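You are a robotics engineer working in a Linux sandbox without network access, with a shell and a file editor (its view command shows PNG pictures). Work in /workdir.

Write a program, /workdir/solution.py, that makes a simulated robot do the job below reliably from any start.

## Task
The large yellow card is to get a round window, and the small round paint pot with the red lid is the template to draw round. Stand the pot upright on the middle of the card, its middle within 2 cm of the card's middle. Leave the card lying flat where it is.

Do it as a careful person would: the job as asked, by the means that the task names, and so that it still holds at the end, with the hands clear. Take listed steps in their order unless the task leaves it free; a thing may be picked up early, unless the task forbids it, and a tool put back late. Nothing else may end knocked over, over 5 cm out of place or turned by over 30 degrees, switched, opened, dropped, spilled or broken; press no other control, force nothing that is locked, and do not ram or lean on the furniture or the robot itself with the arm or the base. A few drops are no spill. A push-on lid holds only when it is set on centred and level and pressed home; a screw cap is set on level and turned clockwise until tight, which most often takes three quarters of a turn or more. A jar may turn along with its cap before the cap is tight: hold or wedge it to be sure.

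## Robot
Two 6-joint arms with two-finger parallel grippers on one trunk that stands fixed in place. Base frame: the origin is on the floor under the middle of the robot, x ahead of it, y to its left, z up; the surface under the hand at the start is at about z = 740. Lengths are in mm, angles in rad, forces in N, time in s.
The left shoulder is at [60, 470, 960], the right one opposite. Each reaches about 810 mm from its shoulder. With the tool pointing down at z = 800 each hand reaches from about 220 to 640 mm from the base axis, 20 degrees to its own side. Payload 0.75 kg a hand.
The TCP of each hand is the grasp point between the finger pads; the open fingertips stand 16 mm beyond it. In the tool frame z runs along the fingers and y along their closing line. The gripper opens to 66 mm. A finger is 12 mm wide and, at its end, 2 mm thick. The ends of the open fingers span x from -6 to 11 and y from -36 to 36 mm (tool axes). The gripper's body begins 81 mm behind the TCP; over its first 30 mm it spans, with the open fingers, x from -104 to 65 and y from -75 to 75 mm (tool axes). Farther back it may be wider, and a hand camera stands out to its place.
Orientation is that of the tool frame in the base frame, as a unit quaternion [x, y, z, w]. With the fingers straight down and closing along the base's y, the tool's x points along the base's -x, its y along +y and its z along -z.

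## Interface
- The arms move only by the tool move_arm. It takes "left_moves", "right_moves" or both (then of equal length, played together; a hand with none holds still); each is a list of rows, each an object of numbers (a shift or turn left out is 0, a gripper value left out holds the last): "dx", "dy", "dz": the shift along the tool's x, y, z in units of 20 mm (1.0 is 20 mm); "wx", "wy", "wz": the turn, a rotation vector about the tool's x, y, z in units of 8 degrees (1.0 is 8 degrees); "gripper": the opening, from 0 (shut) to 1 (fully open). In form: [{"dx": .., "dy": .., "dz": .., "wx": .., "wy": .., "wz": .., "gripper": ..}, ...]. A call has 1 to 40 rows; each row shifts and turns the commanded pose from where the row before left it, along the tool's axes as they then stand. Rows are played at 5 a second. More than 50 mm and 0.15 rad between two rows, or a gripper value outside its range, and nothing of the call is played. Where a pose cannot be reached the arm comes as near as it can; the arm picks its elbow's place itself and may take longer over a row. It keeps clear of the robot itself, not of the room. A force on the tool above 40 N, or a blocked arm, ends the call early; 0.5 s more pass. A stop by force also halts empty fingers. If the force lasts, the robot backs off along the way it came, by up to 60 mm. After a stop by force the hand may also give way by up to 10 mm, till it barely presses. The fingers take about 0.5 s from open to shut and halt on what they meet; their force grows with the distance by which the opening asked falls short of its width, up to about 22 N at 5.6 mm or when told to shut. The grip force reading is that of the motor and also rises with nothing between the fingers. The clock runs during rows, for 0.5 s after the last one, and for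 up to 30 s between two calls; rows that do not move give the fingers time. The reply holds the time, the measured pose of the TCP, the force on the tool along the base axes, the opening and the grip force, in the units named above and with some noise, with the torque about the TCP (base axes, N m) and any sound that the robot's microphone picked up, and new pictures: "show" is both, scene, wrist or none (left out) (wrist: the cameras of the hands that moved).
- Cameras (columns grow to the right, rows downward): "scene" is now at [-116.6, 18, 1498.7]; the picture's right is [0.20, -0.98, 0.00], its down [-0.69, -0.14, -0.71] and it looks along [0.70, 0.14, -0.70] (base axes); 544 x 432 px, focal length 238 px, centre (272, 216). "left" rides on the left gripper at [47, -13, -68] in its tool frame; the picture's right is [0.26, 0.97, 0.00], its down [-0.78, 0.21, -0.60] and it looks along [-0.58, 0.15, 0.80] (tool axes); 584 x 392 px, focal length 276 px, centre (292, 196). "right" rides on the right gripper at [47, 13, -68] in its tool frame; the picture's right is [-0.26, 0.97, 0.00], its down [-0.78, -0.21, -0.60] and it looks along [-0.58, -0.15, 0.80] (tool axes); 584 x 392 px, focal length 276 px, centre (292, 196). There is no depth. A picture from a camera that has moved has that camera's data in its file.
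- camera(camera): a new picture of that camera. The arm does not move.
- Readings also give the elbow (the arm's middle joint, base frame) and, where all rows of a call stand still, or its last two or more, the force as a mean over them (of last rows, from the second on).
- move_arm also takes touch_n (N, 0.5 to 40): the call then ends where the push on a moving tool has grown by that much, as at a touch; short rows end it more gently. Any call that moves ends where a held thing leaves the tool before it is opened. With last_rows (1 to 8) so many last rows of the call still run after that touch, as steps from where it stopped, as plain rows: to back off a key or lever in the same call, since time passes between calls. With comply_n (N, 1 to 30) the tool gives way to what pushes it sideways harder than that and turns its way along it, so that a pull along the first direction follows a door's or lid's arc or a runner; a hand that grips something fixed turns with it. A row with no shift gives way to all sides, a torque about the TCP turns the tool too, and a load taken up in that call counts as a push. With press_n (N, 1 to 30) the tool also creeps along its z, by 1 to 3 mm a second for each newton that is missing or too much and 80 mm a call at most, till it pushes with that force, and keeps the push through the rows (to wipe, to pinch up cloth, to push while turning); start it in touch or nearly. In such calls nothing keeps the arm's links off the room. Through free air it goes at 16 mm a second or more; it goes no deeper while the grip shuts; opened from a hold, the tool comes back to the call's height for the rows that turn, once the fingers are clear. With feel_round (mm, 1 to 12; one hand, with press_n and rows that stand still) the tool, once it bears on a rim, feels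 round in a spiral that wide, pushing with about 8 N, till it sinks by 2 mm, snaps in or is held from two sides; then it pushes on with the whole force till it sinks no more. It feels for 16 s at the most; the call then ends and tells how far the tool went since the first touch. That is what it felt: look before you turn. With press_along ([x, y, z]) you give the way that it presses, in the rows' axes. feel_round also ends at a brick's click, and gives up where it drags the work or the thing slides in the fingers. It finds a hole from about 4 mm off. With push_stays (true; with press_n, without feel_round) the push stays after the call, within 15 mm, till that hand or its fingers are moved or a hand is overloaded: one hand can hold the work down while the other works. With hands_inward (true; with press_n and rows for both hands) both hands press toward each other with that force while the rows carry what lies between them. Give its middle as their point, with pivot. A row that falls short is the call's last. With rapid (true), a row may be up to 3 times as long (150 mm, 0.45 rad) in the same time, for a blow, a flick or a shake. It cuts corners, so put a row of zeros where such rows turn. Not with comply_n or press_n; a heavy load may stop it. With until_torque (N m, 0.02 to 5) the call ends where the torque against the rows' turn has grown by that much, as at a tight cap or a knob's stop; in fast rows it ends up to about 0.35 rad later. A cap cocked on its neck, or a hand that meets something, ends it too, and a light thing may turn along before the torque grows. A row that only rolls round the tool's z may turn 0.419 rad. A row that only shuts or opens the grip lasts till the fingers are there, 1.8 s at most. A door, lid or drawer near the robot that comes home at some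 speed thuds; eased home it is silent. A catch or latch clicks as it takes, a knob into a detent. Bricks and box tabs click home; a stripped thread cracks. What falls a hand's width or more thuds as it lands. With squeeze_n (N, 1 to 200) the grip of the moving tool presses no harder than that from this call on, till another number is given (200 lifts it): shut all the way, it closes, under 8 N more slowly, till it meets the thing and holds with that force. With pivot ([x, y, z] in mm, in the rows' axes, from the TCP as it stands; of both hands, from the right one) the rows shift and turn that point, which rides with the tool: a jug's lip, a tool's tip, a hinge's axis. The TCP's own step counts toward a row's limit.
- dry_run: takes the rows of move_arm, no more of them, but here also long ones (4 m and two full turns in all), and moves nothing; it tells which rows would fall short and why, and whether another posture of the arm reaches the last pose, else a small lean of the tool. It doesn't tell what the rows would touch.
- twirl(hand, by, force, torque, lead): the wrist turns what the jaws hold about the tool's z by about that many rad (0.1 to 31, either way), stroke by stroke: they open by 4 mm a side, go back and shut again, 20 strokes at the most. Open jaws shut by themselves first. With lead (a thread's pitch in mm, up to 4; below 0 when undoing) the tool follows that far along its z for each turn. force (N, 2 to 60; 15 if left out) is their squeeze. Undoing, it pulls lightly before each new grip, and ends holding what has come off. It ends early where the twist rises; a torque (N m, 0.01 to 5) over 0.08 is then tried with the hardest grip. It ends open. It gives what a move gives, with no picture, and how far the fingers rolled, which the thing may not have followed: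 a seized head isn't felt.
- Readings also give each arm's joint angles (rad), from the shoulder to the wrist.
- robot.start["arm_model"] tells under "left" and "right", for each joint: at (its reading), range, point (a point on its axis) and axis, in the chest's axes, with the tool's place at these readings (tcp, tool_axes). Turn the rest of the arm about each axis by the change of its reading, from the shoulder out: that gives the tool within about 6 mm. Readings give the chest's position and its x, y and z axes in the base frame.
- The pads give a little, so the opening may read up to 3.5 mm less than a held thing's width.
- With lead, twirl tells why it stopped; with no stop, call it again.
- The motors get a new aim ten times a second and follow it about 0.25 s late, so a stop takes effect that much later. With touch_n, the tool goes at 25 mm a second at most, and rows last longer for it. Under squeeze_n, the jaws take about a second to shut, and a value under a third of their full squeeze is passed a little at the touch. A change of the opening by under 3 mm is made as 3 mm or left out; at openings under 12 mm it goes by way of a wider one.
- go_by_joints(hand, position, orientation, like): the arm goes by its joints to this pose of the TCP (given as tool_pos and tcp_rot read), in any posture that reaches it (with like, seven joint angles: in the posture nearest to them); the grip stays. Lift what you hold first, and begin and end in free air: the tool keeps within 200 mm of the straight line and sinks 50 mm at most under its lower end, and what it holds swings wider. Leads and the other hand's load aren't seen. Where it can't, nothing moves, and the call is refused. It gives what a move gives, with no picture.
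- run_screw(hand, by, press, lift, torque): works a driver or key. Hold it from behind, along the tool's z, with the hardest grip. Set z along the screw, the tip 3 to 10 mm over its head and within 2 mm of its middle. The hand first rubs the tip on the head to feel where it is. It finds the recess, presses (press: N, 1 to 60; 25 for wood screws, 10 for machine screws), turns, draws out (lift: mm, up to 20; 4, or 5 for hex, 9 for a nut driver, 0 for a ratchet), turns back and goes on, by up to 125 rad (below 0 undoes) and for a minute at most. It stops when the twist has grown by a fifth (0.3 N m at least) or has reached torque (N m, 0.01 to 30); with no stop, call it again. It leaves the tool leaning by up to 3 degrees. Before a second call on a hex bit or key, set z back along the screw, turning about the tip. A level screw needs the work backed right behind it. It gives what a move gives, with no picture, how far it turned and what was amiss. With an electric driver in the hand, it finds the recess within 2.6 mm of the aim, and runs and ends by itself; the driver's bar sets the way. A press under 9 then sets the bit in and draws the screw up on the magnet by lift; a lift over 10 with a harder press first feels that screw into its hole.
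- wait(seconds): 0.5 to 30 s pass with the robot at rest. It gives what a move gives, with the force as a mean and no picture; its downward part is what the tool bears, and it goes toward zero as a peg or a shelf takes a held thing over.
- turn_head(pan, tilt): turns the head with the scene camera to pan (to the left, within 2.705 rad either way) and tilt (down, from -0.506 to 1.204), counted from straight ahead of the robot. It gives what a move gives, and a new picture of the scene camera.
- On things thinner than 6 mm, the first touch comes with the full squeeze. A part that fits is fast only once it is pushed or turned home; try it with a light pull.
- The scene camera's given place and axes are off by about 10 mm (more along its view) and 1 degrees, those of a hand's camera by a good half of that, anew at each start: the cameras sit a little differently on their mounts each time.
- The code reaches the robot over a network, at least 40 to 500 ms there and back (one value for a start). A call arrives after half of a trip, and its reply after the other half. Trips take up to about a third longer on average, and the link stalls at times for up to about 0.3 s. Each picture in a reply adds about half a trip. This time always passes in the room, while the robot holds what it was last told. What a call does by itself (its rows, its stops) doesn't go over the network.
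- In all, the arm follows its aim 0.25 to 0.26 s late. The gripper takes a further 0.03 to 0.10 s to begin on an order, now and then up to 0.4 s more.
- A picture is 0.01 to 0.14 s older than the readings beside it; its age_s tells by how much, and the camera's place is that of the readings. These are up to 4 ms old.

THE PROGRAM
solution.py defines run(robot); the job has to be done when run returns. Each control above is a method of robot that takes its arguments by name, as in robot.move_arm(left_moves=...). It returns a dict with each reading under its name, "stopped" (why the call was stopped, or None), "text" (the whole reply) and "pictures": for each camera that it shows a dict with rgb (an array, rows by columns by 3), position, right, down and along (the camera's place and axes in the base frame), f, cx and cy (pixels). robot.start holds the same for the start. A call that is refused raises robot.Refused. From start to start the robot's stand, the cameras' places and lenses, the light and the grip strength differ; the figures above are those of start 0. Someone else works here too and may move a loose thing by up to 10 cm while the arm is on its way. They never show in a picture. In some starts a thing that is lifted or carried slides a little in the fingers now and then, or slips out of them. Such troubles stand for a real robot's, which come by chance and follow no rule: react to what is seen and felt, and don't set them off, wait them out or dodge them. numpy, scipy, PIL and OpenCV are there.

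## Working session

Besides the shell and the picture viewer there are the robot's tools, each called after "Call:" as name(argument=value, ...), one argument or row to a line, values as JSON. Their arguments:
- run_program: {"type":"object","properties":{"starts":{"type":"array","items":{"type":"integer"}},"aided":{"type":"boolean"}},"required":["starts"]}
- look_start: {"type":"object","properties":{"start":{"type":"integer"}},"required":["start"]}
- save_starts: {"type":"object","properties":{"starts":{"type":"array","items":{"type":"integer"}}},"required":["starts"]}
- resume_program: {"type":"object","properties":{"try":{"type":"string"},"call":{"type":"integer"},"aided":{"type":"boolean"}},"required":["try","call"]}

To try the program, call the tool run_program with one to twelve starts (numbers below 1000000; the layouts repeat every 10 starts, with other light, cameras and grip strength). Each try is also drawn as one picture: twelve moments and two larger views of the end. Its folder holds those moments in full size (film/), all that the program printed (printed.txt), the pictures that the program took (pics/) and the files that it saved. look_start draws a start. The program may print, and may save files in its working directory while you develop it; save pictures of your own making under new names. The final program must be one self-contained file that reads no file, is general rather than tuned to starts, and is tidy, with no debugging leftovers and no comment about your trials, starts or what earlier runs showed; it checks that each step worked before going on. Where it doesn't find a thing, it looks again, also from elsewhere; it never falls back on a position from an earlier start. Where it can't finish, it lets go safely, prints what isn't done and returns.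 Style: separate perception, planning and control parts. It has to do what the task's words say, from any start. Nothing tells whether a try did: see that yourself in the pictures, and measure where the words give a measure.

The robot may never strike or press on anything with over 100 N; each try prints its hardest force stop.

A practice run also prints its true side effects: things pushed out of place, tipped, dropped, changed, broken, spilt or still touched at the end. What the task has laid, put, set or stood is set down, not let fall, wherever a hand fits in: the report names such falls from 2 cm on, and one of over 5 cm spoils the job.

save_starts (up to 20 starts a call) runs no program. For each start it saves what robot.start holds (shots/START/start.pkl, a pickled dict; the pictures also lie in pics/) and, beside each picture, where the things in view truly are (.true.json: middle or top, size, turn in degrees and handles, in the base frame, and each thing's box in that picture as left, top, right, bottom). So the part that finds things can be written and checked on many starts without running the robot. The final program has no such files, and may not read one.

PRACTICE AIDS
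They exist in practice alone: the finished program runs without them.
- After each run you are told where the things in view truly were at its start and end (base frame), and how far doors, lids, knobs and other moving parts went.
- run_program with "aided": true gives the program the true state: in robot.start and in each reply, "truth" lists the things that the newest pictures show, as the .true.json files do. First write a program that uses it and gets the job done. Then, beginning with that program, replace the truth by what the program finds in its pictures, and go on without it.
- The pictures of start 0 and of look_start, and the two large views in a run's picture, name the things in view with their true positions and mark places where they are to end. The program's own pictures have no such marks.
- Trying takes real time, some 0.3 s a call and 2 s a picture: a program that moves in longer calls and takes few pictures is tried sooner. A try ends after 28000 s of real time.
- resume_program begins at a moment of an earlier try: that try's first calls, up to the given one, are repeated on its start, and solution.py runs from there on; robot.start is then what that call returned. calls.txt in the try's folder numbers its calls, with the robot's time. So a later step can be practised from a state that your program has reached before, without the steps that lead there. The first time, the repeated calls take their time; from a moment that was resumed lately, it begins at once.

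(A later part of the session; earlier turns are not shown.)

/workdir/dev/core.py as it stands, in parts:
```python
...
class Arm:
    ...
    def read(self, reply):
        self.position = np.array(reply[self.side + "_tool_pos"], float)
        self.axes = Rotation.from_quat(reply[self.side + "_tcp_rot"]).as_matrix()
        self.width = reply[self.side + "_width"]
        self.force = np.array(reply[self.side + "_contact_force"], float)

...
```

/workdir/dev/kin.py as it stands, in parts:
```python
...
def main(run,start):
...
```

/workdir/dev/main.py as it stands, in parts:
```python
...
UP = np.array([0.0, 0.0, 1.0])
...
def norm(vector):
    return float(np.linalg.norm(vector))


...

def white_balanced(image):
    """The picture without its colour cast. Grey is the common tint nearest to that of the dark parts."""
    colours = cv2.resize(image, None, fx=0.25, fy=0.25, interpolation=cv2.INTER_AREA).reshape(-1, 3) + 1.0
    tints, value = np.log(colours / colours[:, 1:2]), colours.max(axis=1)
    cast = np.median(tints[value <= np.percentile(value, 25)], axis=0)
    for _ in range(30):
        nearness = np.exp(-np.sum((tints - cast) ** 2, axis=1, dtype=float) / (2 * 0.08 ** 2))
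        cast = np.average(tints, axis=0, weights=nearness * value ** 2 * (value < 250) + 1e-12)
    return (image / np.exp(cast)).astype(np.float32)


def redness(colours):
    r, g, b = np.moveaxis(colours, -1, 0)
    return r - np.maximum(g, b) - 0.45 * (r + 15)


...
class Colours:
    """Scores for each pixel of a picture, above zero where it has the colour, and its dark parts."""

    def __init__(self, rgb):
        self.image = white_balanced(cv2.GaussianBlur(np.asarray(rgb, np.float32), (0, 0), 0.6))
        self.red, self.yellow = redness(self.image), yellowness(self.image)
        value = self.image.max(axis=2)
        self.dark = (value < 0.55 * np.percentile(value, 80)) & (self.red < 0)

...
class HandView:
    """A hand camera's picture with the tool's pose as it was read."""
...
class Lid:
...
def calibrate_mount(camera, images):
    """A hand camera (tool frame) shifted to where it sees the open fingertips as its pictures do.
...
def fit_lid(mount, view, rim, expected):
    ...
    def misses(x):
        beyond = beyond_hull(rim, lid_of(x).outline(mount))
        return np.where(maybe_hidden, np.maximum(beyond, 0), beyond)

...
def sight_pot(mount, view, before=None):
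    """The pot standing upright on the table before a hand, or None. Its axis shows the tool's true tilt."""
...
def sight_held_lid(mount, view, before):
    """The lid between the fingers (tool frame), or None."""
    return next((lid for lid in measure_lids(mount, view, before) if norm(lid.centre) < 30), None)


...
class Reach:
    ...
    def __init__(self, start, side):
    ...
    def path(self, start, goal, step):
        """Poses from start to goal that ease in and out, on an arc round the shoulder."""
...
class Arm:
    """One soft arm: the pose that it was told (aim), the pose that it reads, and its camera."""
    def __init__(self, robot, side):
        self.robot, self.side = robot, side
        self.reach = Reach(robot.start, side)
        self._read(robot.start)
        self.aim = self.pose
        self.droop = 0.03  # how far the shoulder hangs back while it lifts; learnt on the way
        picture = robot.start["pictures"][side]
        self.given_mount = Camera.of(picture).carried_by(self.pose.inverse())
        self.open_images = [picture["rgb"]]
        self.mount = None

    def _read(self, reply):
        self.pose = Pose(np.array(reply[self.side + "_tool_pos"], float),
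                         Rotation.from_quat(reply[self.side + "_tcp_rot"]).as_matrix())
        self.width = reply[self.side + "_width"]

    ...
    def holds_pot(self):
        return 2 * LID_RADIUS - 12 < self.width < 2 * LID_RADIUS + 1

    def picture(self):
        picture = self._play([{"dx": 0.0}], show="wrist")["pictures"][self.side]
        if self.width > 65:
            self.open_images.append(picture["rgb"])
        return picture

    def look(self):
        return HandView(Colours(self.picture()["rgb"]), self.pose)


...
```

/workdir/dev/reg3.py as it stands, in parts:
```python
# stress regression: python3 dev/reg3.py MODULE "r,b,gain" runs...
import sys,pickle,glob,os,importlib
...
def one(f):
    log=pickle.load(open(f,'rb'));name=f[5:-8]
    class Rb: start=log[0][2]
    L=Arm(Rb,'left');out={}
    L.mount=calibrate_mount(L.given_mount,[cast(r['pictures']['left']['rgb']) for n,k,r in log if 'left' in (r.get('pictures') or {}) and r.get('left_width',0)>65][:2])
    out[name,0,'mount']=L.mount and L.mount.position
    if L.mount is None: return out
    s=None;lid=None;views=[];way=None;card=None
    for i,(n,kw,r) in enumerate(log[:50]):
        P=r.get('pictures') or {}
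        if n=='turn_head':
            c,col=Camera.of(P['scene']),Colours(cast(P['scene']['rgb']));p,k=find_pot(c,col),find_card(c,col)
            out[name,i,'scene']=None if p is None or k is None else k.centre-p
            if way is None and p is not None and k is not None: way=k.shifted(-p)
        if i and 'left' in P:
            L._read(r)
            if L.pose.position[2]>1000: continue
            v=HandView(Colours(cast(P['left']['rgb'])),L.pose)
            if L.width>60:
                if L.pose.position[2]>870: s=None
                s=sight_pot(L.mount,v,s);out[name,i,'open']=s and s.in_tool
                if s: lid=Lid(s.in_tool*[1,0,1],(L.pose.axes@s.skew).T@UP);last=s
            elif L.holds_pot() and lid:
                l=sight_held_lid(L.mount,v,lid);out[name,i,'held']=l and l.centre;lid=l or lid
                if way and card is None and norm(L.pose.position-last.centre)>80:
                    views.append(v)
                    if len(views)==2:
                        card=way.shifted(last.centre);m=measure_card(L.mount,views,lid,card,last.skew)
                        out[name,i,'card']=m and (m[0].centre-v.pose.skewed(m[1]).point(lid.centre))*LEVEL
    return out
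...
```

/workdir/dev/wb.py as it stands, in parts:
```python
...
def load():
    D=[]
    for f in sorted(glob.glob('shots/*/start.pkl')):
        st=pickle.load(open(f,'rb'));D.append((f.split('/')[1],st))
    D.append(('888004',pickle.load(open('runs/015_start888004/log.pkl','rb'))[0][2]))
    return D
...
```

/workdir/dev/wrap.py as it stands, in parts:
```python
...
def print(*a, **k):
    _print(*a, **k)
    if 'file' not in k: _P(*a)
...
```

View /workdir/dev/z.png

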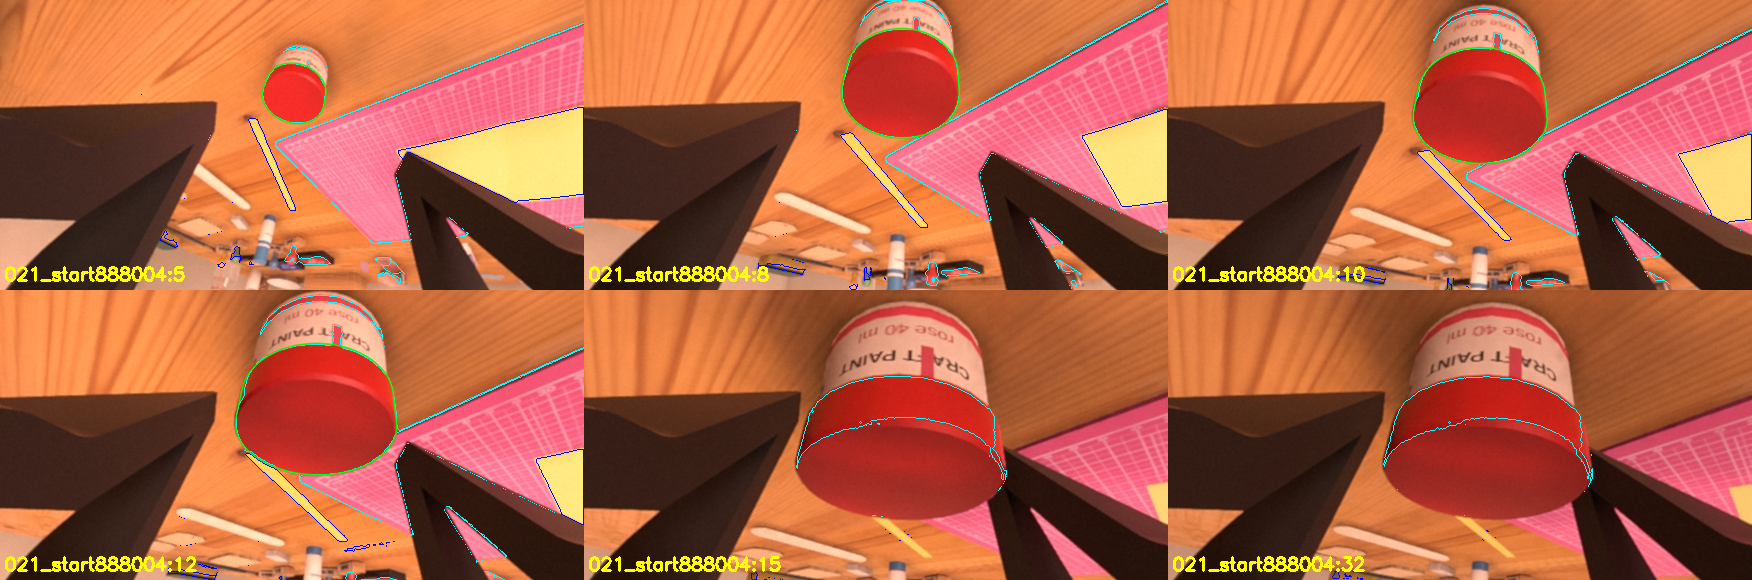

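```bash
cd /workdir; cat > dev/wb4.py <<'E'
import sys,pickle,glob
sys.path.insert(0,'dev')
from main import *
np.set_printoptions(precision=2,suppress=True,linewidth=200)
def cast(rgb):
    im=cv2.GaussianBlur(np.asarray(rgb, np.float32), (0, 0), 0.6)+1e-3
    return np.log(im[5,5]/white_balanced(im)[5,5])[::2]
for f in sorted(glob.glob('runs/021*/log.pkl')):
    log=pickle.load(open(f,'rb'))
    C=np.array([cast(r['pictures']['left']['rgb']) for n,k,r in log if 'left' in (r.get('pictures') or {})])
    print(f[5:-8],'first',C[0],'median',np.median(C,0),'min',C.min(0),'max',C.max(0))
    if '888004' in f: print(C.T)
E
python3 dev/wb4.py
```

```text
021_start5004 first [ 0.04 -0.02] median [ 0.02 -0.01] min [ 0.02 -0.02] max [ 0.04 -0.01]
021_start5024 first [ 0.02 -0.01] median [-0.01  0.  ] min [-0.02 -0.01] max [0.02 0.01]
021_start5030 first [ 0.01 -0.07] median [ 0.01 -0.06] min [ 0.   -0.07] max [ 0.01 -0.06]
021_start5031 first [ 0.04 -0.04] median [ 0.01 -0.03] min [ 0.01 -0.04] max [ 0.04 -0.02]
021_start5032 first [-0.06  0.05] median [-0.08  0.05] min [-0.08  0.05] max [-0.06  0.05]
021_start5035 first [ 0.12 -0.09] median [ 0.11 -0.08] min [ 0.1  -0.09] max [ 0.12 -0.07]
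021_start5047 first [ 0.05 -0.03] median [ 0.05 -0.05] min [ 0.04 -0.05] max [ 0.05 -0.03]
021_start5071 first [ 0.02 -0.04] median [-0.   -0.03] min [-0.02 -0.04] max [ 0.02 -0.01]
021_start5077 first [ 0.04 -0.05] median [ 0.03 -0.05] min [ 0.02 -0.05] max [ 0.04 -0.03]
021_start5092 first [-0.05 -0.03] median [-0.07 -0.02] min [-0.07 -0.03] max [-0.05 -0.  ]
021_start5097 first [-0.08  0.03] median [-0.08  0.03] min [-0.09  0.03] max [-0.07  0.03]
021_start888004 first [ 0.35 -0.22] median [ 0.33 -0.21] min [ 0.32 -0.64] max [ 0.6  -0.21]
[[ 0.35  0.33  0.32  0.32  0.32  0.6   0.33  0.32  0.32  0.32  0.6   0.33  0.32  0.32  0.32  0.6   0.33  0.32  0.32  0.33  0.6   0.33  0.32  0.32  0.33  0.6   0.33  0.32  0.32  0.32  0.33  0.33
   0.33  0.34  0.34  0.34  0.34]
 [-0.22 -0.21 -0.21 -0.21 -0.21 -0.63 -0.21 -0.21 -0.21 -0.21 -0.64 -0.21 -0.21 -0.21 -0.21 -0.64 -0.21 -0.21 -0.21 -0.21 -0.63 -0.21 -0.21 -0.21 -0.21 -0.63 -0.21 -0.21 -0.21 -0.21 -0.21 -0.21
  -0.21 -0.21 -0.21 -0.21 -0.21]]
```

```bash
cd /workdir; python3 - <<'E'
s=open('dev/main.py').read()
a=s.index('def white_balanced(image):');b=s.index('def redness(colours):')
s=s[:a]+'''def colour_cast(rgb):
    """A camera's gains for red, green and blue. Grey is the common tint nearest to that of the dark parts."""
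    image = np.asarray(rgb, np.float32)
    colours = cv2.resize(image, None, fx=0.25, fy=0.25, interpolation=cv2.INTER_AREA).reshape(-1, 3) + 1.0
    tints, value = np.log(colours / colours[:, 1:2]), colours.max(axis=1)
    grey = np.median(tints[value <= np.percentile(value, 25)], axis=0)
    for _ in range(30):
        nearness = np.exp(-np.sum((tints - grey) ** 2, axis=1, dtype=float) / (2 * 0.08 ** 2))
        grey = np.average(tints, axis=0, weights=nearness * value ** 2 * (value < 250) + 1e-12)
    return np.exp(grey)


'''+s[b:]
old='''    def __init__(self, rgb):
        self.image = white_balanced(cv2.GaussianBlur(np.asarray(rgb, np.float32), (0, 0), 0.6))
'''
new='''    def __init__(self, rgb, cast=None):
        balanced = rgb / (colour_cast(rgb) if cast is None else cast)
        self.image = cv2.GaussianBlur(balanced.astype(np.float32), (0, 0), 0.6)
'''
assert old in s; s=s.replace(old,new)
old='''        self.open_images = [picture["rgb"]]
'''
assert old in s; s=s.replace(old,old+'''        self.casts = [colour_cast(picture["rgb"])]
''')
old='''        return HandView(Colours(self.picture()["rgb"]), self.pose)
'''
new='''        """A view through the hand's camera. One close-up alone may show too little grey to balance it."""
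        rgb = self.picture()["rgb"]
        self.casts.append(colour_cast(rgb))
        return HandView(Colours(rgb, np.median(self.casts, axis=0)), self.pose)
'''
assert old in s; s=s.replace(old,new)
open('dev/main.py','w').write(s)
s=open('dev/reg3.py').read()
s=s.replace("v=HandView(Colours(cast(P['left']['rgb'])),L.pose)","casts.append(colour_cast(cast(P['left']['rgb'])));v=HandView(Colours(cast(P['left']['rgb']),np.median(casts,0)),L.pose)")
s=s.replace("    s=None;lid=None;","    casts=[colour_cast(cast(log[0][2]['pictures']['left']['rgb']))]\n    s=None;lid=None;")
open('dev/reg3.py','w').write(s)
E
python3 dev/reg3.py main "0,0,1" 007 008 009 015 021;python3 dev/reg3.py main "-0.2,0.2,1" 007 008 021; python3 dev/reg3.py main "0.3,-0.2,1" 007 008 009
python3 - <<'E'
import sys;sys.path.insert(0,'/workdir/dev')
import os;os.chdir('/workdir')
from wb import *
D=load()
for c in('left','right','scene'):
    E=np.array([np.log(colour_cast(st['pictures'][c]['rgb']))[::2] for n,st in D]);o=np.argsort(-np.abs(E).max(1))[:5]
    print(c,np.median(E,0),[(D[i][0],E[i].round(2)) for i in o])
E
```

```text
['main', '0,0,1']
   mount 38 None 0 [] diff [(0.0, 'start909', 0), (0.0, 'start9', 0), (0.0, 'start898', 0)]
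   scene 83 None 0 [] diff [(0.5, 'start343', 44), (0.5, 'start2021', 43), (0.5, 'start2021', 3)]
   open 252 None 0 [] diff [(1.6, 'start1010', 19), (1.5, 'start9', 38), (1.2, 'start1010', 41)]
   held 180 None 1 [('start5047', 24)] diff [(1.6, 'start1010', 21), (1.3, 'start0', 29), (1.1, 'start787', 23)]
   card 36 None 0 [] diff [(1.1, 'start787', 23), (1.1, 'start11', 25), (1.0, 'start2021', 28)]
['main', '-0.2,0.2,1']
   mount 25 None 0 [] diff [(0.1, 'start11', 0), (0.1, 'start10', 0), (0.0, 'start9', 0)]
   scene 54 None 0 [] diff [(0.4, 'start10', 44), (0.3, 'start10', 3), (0.2, 'start4', 41)]
   open 165 None 0 [] diff [(1.5, 'start9', 38), (0.9, 'start1', 5), (0.8, 'start12', 41)]
   held 120 None 3 [('start5047', 26), ('start5047', 28), ('start5047', 31)] diff [(1.7, 'start10', 30), (1.5, 'start0', 29), (1.2, 'start3', 33)]
   card 24 None 0 [] diff [(1.4, 'start7', 24), (0.9, 'start3', 31), (0.9, 'start2', 25)]
['main', '0.3,-0.2,1']
   mount 25 None 0 [] diff [(0.9, 'start787', 0), (0.4, 'start10', 0), (0.3, 'start343', 0)]
   scene 53 None 0 [] diff [(1.3, 'start454', 3), (1.2, 'start454', 40), (1.1, 'start343', 44)]
   open 159 None 0 [] diff [(2.1, 'start676', 5), (1.9, 'start676', 40), (1.9, 'start343', 5)]
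   held 125 None 0 [] diff [(1.6, 'start0', 29), (1.4, 'start787', 16), (1.3, 'start11', 27)]
   card 25 None 2 [('start121', 29), ('start454', 25)] diff [(1.5, 'start11', 25), (0.9, 'start898', 26), (0.9, 'start676', 27)]
left [ 0.036 -0.036] [('888004', array([ 0.35, -0.22])), ('5035', array([ 0.12, -0.09])), ('5002', array([ 0.06, -0.1 ])), ('1', array([ 0.09, -0.07])), ('19', array([ 0.09, -0.06]))]
right [ 0.027 -0.037] [('5070', array([ 0.17, -0.15])), ('5095', array([ 0.08, -0.12])), ('5040', array([ 0.11, -0.1 ])), ('5097', array([ 0.05, -0.09])), ('5026', array([ 0.04, -0.09]))]
scene [ 0.01  -0.023] [('5074', array([ 0.07, -0.09])), ('5034', array([ 0.07, -0.08])), ('5078', array([ 0.04, -0.07])), ('5018', array([ 0.07, -0.03])), ('5002', array([ 0.02, -0.07]))]
```

```bash
cd /workdir; grep -n "sight_\|measure" runs/021_start5047/trace.txt; python3 dev/t7.py 021_start5047:{5,19,21,24,26,31}
```

```text
9:sight_pot [-23.8   7.2 153.1] base [383.6   2.3 776. ] skew [-1.  -0.6  0.4] truth None
14:sight_pot [ 2.2  2.1 62.4] base [381.9   5.5 776.5] skew [ 0.5 -0.  -0.2] truth None
19:sight_pot [ 1.2  0.5 41.3] base [383.5   7.2 776.1] skew [-1.2  0.5  0.6] truth None
23:sight_pot [ 1.7  0.2 17.8] base [383.2   7.1 776.5] skew [-1.   0.4  0.5] truth None
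27:sight_pot [ 0.3 -0.9 -5.6] base [382.6   7.9 777.8] skew [-0.8  0.5  0.4] truth None
30:sight_held_lid [ 1.1  0.5 -6. ] axis [0.6 1.2] truth None
34:sight_held_lid [ 1.4  0.3 -6.8] axis [ 1.4 -0.2] truth None
37:sight_held_lid NONE truth None
40:sight_held_lid [ 1.3  0.2 -6.6] axis [0.4 1.5] truth None
41:measure_card [593.4 147.3 745.8] [196.6 149.5] moved [3.8 6.  3.9] card-lid [ 10.2   2.1 -59.6] truth None
45:sight_held_lid NONE truth None
58:sight_pot [-20.3  -7.1 168.4] base [604.  138.5 770.8] skew [-1.4  0.6  0.6] truth None
021_start5047:5 66.0 [(array([-23.8,   7.2, 153.1]), array([ 1.3,  0.1, 57.3]))]
021_start5047:19 66.0 [(array([ 0.6, -0.7, -6.5]), array([-1.2, -0.4, 57.3]))]
021_start5047:21 48.1 []
021_start5047:24 48.1 []
021_start5047:26 48.1 []
021_start5047:31 48.1 []
```

View /workdir/dev/z.png

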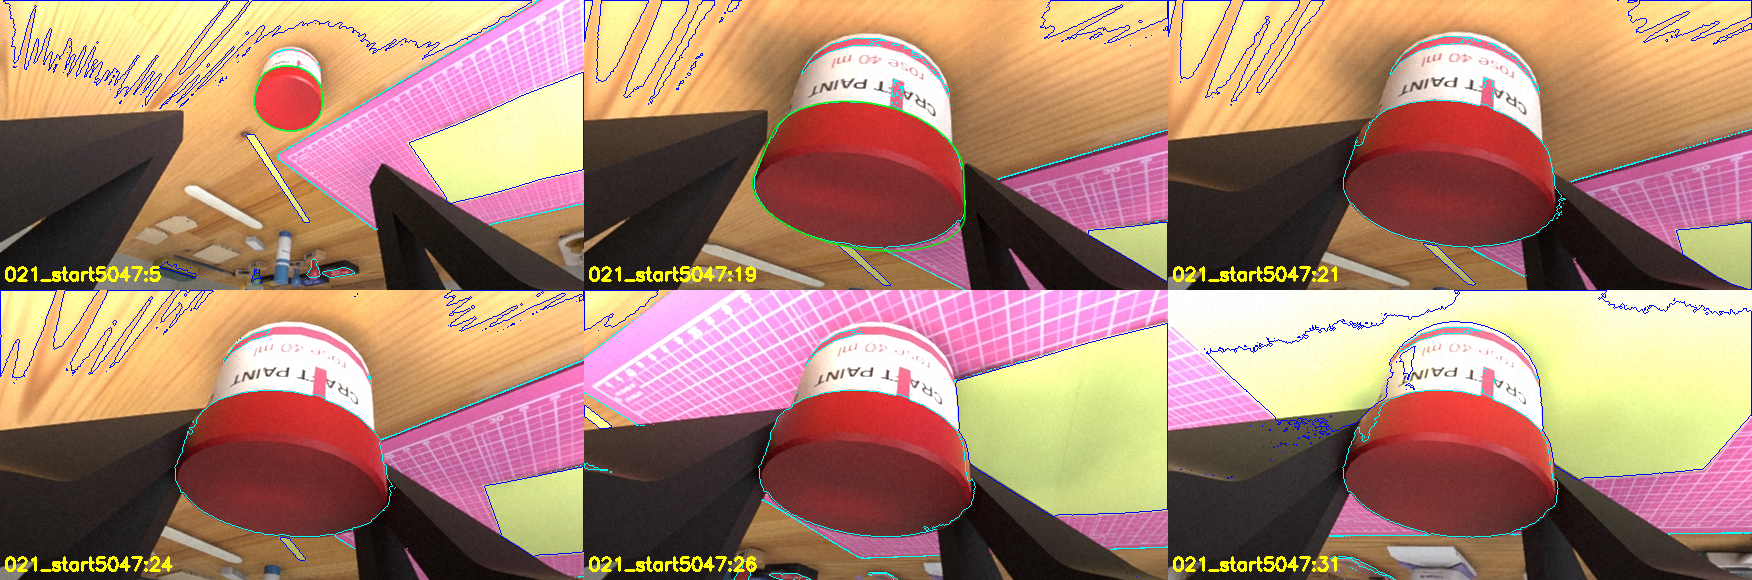

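```bash
cd /workdir; python3 dev/t8.py 021_start5047:{19,24} | head -20; python3 - <<'E'
import cv2
im=cv2.imread('/workdir/dev/z.png');cv2.imwrite('/workdir/dev/z.png',im[:1040])
import pickle
for n in(5047,5032,5097):
    p=pickle.load(open(f'/workdir/shots/{n}/start.pkl','rb'))['pictures']['left'];print({k:v for k,v in p.items() if k in('f','cx','cy')},p['rgb'].shape,list(p))
E
```

```text
021_start5047:19 [ 0.56 -0.69 -6.46] [-1.17 -0.39 57.28] 0.74 185
021_start5047:24 [  1.7   -0.42 -11.88] [-0.57  5.57 57.02] 0.4 188
021_start5047:24 [ 1.32  0.52 -8.54] [-1.55  0.56 57.27] 0.47 190
021_start5047:24 [  2.46  -0.89 -17.65] [-3.49 10.72 56.18] 0.31 200
021_start5047:24 [  1.49  -0.35 -13.53] [-2.49  8.43 56.62] 0.34 174
{'f': 276.2, 'cx': 292.0, 'cy': 196.0} (392, 584, 3) ['position', 'right', 'down', 'along', 'f', 'cx', 'cy', 'age_s', 'rgb']
{'f': 276.2, 'cx': 292.0, 'cy': 196.0} (392, 584, 3) ['position', 'right', 'down', 'along', 'f', 'cx', 'cy', 'age_s', 'rgb']
{'f': 276.2, 'cx': 292.0, 'cy': 196.0} (392, 584, 3) ['position', 'right', 'down', 'along', 'f', 'cx', 'cy', 'age_s', 'rgb']
```

View /workdir/dev/z.png

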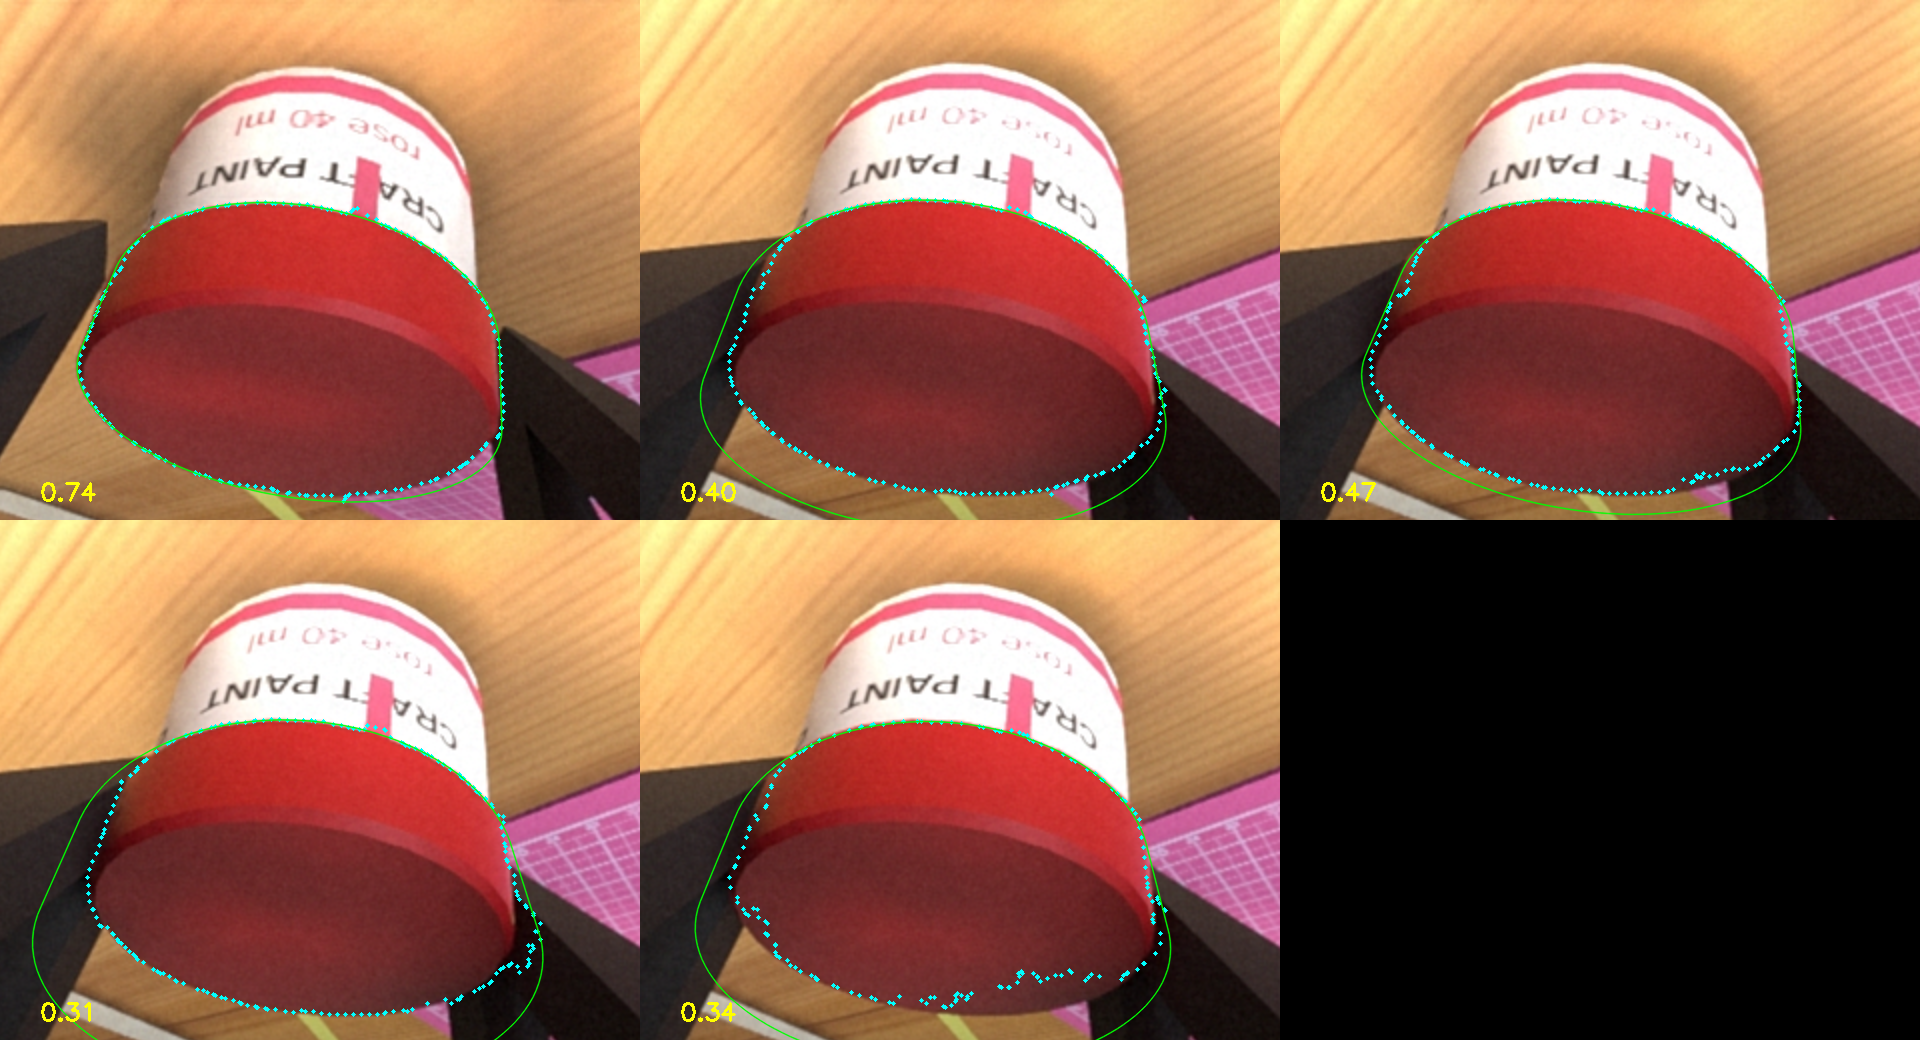

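```bash
cd /workdir; cat > dev/reg4.py <<'E'
# score distribution: python3 dev/reg4.py MODULE runs...
import sys,pickle,glob,os,importlib
os.environ['OMP_NUM_THREADS']='1';os.environ['OPENBLAS_NUM_THREADS']='1'
sys.path.insert(0,'dev')
M=importlib.import_module(sys.argv[1]);globals().update(vars(M));__name__='__main__'
from multiprocessing import Pool
np.set_printoptions(precision=2,suppress=True,linewidth=200)
Q=[]
_f=M.fit_lid
def g(m,v,rim,e):
    r=_f(m,v,rim,e);Q.append((r[1],e is None));return r
M.fit_lid=g
def one(f):
    log=pickle.load(open(f,'rb'));name=f[5:-8]
    class Rb: start=log[0][2]
    L=Arm(Rb,'left');out={}
    L.mount=calibrate_mount(L.given_mount,[r['pictures']['left']['rgb'] for n,k,r in log if 'left' in (r.get('pictures') or {}) and r.get('left_width',0)>65][:2])
    s=None;lid=None
    for i,(n,kw,r) in enumerate(log[:50]):
        P=r.get('pictures') or {}
        if i and 'left' in P:
            L._read(r);Q.clear()
            if L.pose.position[2]>1000: continue
            L.casts.append(colour_cast(P['left']['rgb']));v=HandView(Colours(P['left']['rgb'],np.median(L.casts,0)),L.pose)
            if L.width>60:
                if L.pose.position[2]>870: s=None
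                s=sight_pot(L.mount,v,s);kind='open';res=s and s.in_tool
                if s: lid=Lid(s.in_tool*[1,0,1],(L.pose.axes@s.skew).T@UP)
            elif L.holds_pot() and lid:
                l=sight_held_lid(L.mount,v,lid);res=l and l.centre;lid=l or lid;kind='held'
            else: continue
            out[name,i,kind]=(res,max([q for q,_ in Q],default=0),max([q for q,fr in Q if fr],default=0))
    return out
res={}
for o in Pool(2).map(one,sorted(sum([glob.glob(f'runs/{a}*/log.pkl') for a in sys.argv[2:]],[]))): res.update(o)
B='dev/reg4_base.pkl'
if not os.path.exists(B): pickle.dump(res,open(B,'wb'))
base=pickle.load(open(B,'rb'));print(sys.argv[1])
for kind in('open','held'):
    K=[k for k in res if k[2]==kind]
    for j,n in((1,'best'),(2,'free')):
        v=sorted((round(float(res[k][j]),2),k[0][9:],k[1]) for k in K);print('  ',kind,n,len(K),'pct1/5/50',np.percentile([x[0] for x in v],[1,5,50]),v[:4])
    d=sorted([(round(norm(res[k][0]-base[k][0]),1),k[0][9:],k[1]) for k in K if res[k][0] is not None and k in base and base[k][0] is not None])[::-1]
    print('     None',sum(res[k][0] is None for k in K),'diff',d[:4],'y sd',np.std([res[k][0][1] for k in K if res[k][0] is not None]).round(2))
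E
python3 dev/reg4.py main 007 008 009 021
for L in 0.15 0.4 1.0; do n=m_${L/./_}; sed "s/return np.where(maybe_hidden, np.maximum(beyond, 0), beyond)/return np.where(maybe_hidden, np.maximum(beyond, $L * beyond), beyond)/" dev/main.py > dev/$n.py; python3 dev/reg4.py $n 007 008 009 021; done
```

```text
main
   open best 242 pct1/5/50 [0.78 0.84 0.96] [(0.71, '909', 14), (0.76, '898', 17), (0.78, '5004', 16), (0.79, '5092', 16)]
   open free 242 pct1/5/50 [0.75 0.83 0.96] [(0.69, '909', 14), (0.73, '5047', 19), (0.75, '2', 16), (0.76, '898', 17)]
     None 0 diff [(0.0, '909', 47), (0.0, '909', 17), (0.0, '909', 14), (0.0, '909', 11)] y sd 6.81
   held best 180 pct1/5/50 [0.52 0.69 0.85] [(0.48, '5047', 24), (0.51, '5047', 26), (0.52, '5047', 28), (0.53, '5047', 31)]
   held free 180 pct1/5/50 [0.41 0.63 0.84] [(0.38, '5047', 24), (0.41, '5047', 21), (0.41, '5047', 31), (0.44, '5047', 28)]
     None 1 diff [(0.0, '909', 28), (0.0, '909', 26), (0.0, '909', 24), (0.0, '909', 22)] y sd 0.27
m_0_15
   open best 242 pct1/5/50 [0.79 0.84 0.96] [(0.71, '909', 14), (0.77, '5004', 16), (0.79, '5092', 16), (0.79, '898', 17)]
   open free 242 pct1/5/50 [0.78 0.84 0.96] [(0.69, '909', 14), (0.77, '5004', 16), (0.77, '5047', 19), (0.79, '5092', 16)]
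     None 0 diff [(0.9, '5097', 16), (0.9, '4', 17), (0.8, '2', 16), (0.6, '8', 15)] y sd 6.81
   held best 180 pct1/5/50 [0.67 0.71 0.87] [(0.58, '909', 26), (0.61, '909', 22), (0.68, '1010', 28), (0.68, '5092', 25)]
   held free 180 pct1/5/50 [0.64 0.7  0.85] [(0.58, '909', 26), (0.61, '909', 22), (0.65, '909', 24), (0.68, '1010', 28)]
     None 0 diff [(1.3, '5047', 28), (1.2, '5047', 31), (1.1, '11', 27), (1.0, '5097', 25)] y sd 0.28
m_0_4
   open best 242 pct1/5/50 [0.77 0.85 0.97] [(0.71, '909', 14), (0.72, '5004', 16), (0.76, '5092', 16), (0.79, '888004', 15)]
   open free 242 pct1/5/50 [0.77 0.84 0.97] [(0.69, '909', 14), (0.7, '5004', 16), (0.76, '5092', 16), (0.79, '888004', 15)]
     None 0 diff [(0.9, '676', 18), (0.9, '5030', 18), (0.8, '898', 17), (0.8, '5004', 16)] y sd 6.81
   held best 180 pct1/5/50 [0.66 0.72 0.88] [(0.58, '909', 26), (0.63, '909', 22), (0.67, '5092', 27), (0.71, '454', 18)]
   held free 180 pct1/5/50 [0.65 0.71 0.87] [(0.58, '909', 26), (0.63, '909', 22), (0.65, '909', 24), (0.67, '5092', 27)]
     None 0 diff [(1.6, '5047', 31), (1.4, '5097', 25), (1.4, '11', 27), (1.3, '5047', 28)] y sd 0.28
m_1_0
   open best 242 pct1/5/50 [0.76 0.85 0.96] [(0.71, '909', 14), (0.72, '5004', 16), (0.76, '5092', 16), (0.76, '898', 17)]
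   open free 242 pct1/5/50 [0.76 0.84 0.96] [(0.69, '909', 14), (0.72, '5004', 16), (0.76, '5092', 16), (0.76, '898', 17)]
     None 0 diff [(1.1, '676', 18), (1.1, '5035', 16), (1.0, '898', 17), (1.0, '5030', 18)] y sd 6.81
   held best 180 pct1/5/50 [0.64 0.72 0.88] [(0.57, '909', 22), (0.58, '909', 26), (0.65, '1010', 30), (0.67, '5092', 27)]
   held free 180 pct1/5/50 [0.58 0.71 0.87] [(0.34, '0', 25), (0.57, '909', 22), (0.58, '909', 26), (0.59, '1010', 30)]
     None 0 diff [(2.1, '5047', 31), (1.9, '5097', 25), (1.9, '1010', 26), (1.8, '11', 27)] y sd 0.31
```

```bash
cd /workdir; rm dev/m_0_15.py dev/m_0_4.py dev/m_1_0.py; sed -i "s/return np.where(maybe_hidden, np.maximum(beyond, 0), beyond)/return np.where(maybe_hidden, np.maximum(beyond, 0.3 * beyond), beyond)/" dev/main.py; grep -n "maybe_hidden" dev/main.py; cat dev/inject.py; ls runs | grep "^012"; tail -3 runs/012_start*/solution.py 2>/dev/null | head -20; ls runs/012_start* | head -12
```

```text
335:    maybe_hidden = mask_at(grow(view.colours.dark, 3), rim)
342:        return np.where(maybe_hidden, np.maximum(beyond, 0.3 * beyond), beyond)

_KEYS = {0: [419, 252, 999], 1: [373, 243, 1042], 2: [316, 162, 1040], 3: [363, 208, 1018], 4: [344, 238, 998], 5: [328, 134, 1053], 6: [387, 236, 1040], 7: [364, 272, 992], 8: [364, 205, 957], 9: [361, 212, 1057], 10: [362, 210, 1019], 11: [390, 294, 1024], 12: [321, 150, 1017], 13: [416, 301, 953], 14: [363, 207, 957], 15: [361, 211, 1003], 16: [375, 183, 983], 17: [338, 247, 1027], 18: [385, 164, 986], 19: [358, 214, 960]}

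def _which(robot):
    p = np.array(robot.start['left_tool_pos'])
    return min(_KEYS, key=lambda k: norm(p - _KEYS[k]))

def _shift_pot(job, d):
    """stage: put the pot elsewhere, then let the first survey report the old place"""
    pot, card = job.survey(); job.choose_arm(pot, card); s = job.inspect(pot)
    mc = globals()['measure_card']; globals()['measure_card'] = lambda *a: None
    job.transfer(s, Card(np.array([d[0], d[1], -36.]), 0, card.size))
    globals()['measure_card'] = mc
    sv = job.survey
    def stale():
        sv(); job.survey = sv; return pot, card
    job.survey = stale
    _P('=== staged')

def _wrong_card(job, d):
    sv = job.survey
    def stale():
        pot, card = sv(); job.survey = sv; return pot, replace(card, centre=card.centre + [d[0], d[1], 0])
    job.survey = stale

def _far_card(job, d):
    d = np.array([d[0], d[1], 0.])
    fc, mc = globals()['find_card'], globals()['measure_card']
    def f(*a):
        c = fc(*a); return c and replace(c, centre=c.centre + d)
    def m(mount, views, lid, guess, skew):
        r = mc(mount, views, lid, replace(guess, centre=guess.centre - d), skew)
        return r and (replace(r[0], centre=r[0].centre + d), r[1])
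    globals()['find_card'], globals()['measure_card'] = f, m

def _drop(job, spy, nth):
    """stage: the jaws let go in the middle of the nth long move with the pot"""
    count = [0]; real = _Spy.__getattr__(spy, 'move_arm')
    def move(**kw):
        rows = kw.get('left_moves') or []
        if job.lid is not None and job.arm.holds_pot() and len(rows) > 3:
            count[0] += 1
            if count[0] in nth:
                _P('=== drop')
                if count[0] == 1: return real(left_moves=rows, touch_n=8)
                rows = [dict(r) for r in rows]; rows[len(rows) // 2 - 1]['gripper'] = 0.85; rows[-1]['gripper'] = 0.0
                return real(left_moves=rows)
        return real(**kw)
    spy.move_arm = move

def run(robot):
    spy = _Spy(robot)
    try:
        job = Job(spy); kind, arg = _PLAN[_which(robot)]; _P('===', kind, arg)
        {'pot': _shift_pot, 'card': _wrong_card, 'far': _far_card, 'drop': lambda j, a: _drop(j, spy, a)}[kind](job, arg)
        print(job.do())
    finally: _pk.dump(spy.log, open('log.pkl', 'wb'))
012_start0
012_start10
012_start13
012_start14
012_start4
012_start6
runs/012_start0:
calls.txt
film
film.png
log.pkl
pics
printed.txt
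solution.py
trace.txt

runs/012_start10:
calls.txt
```

```bash
cd /workdir; grep -n "_PLAN *=" runs/012_start0/solution.py; cat dev/main.py dev/wrap.py dev/inject.py > solution.py; cat >> solution.py <<'E'
_PLAN = {1: ('card', (-25, 20)), 2: ('pot', (-40, 70)), 3: ('drop', (2,)), 5: ('card', (70, -60)), 7: ('pot', (30, -85)), 8: ('drop', (3,))}
E
```

```text
956:_PLAN={0:('drop',(2,)),4:('drop',(3,)),6:('far',(55,-35)),10:('pot',(45,-88)),13:('card',(-60,70)),14:('pot',(-70,60))}
```

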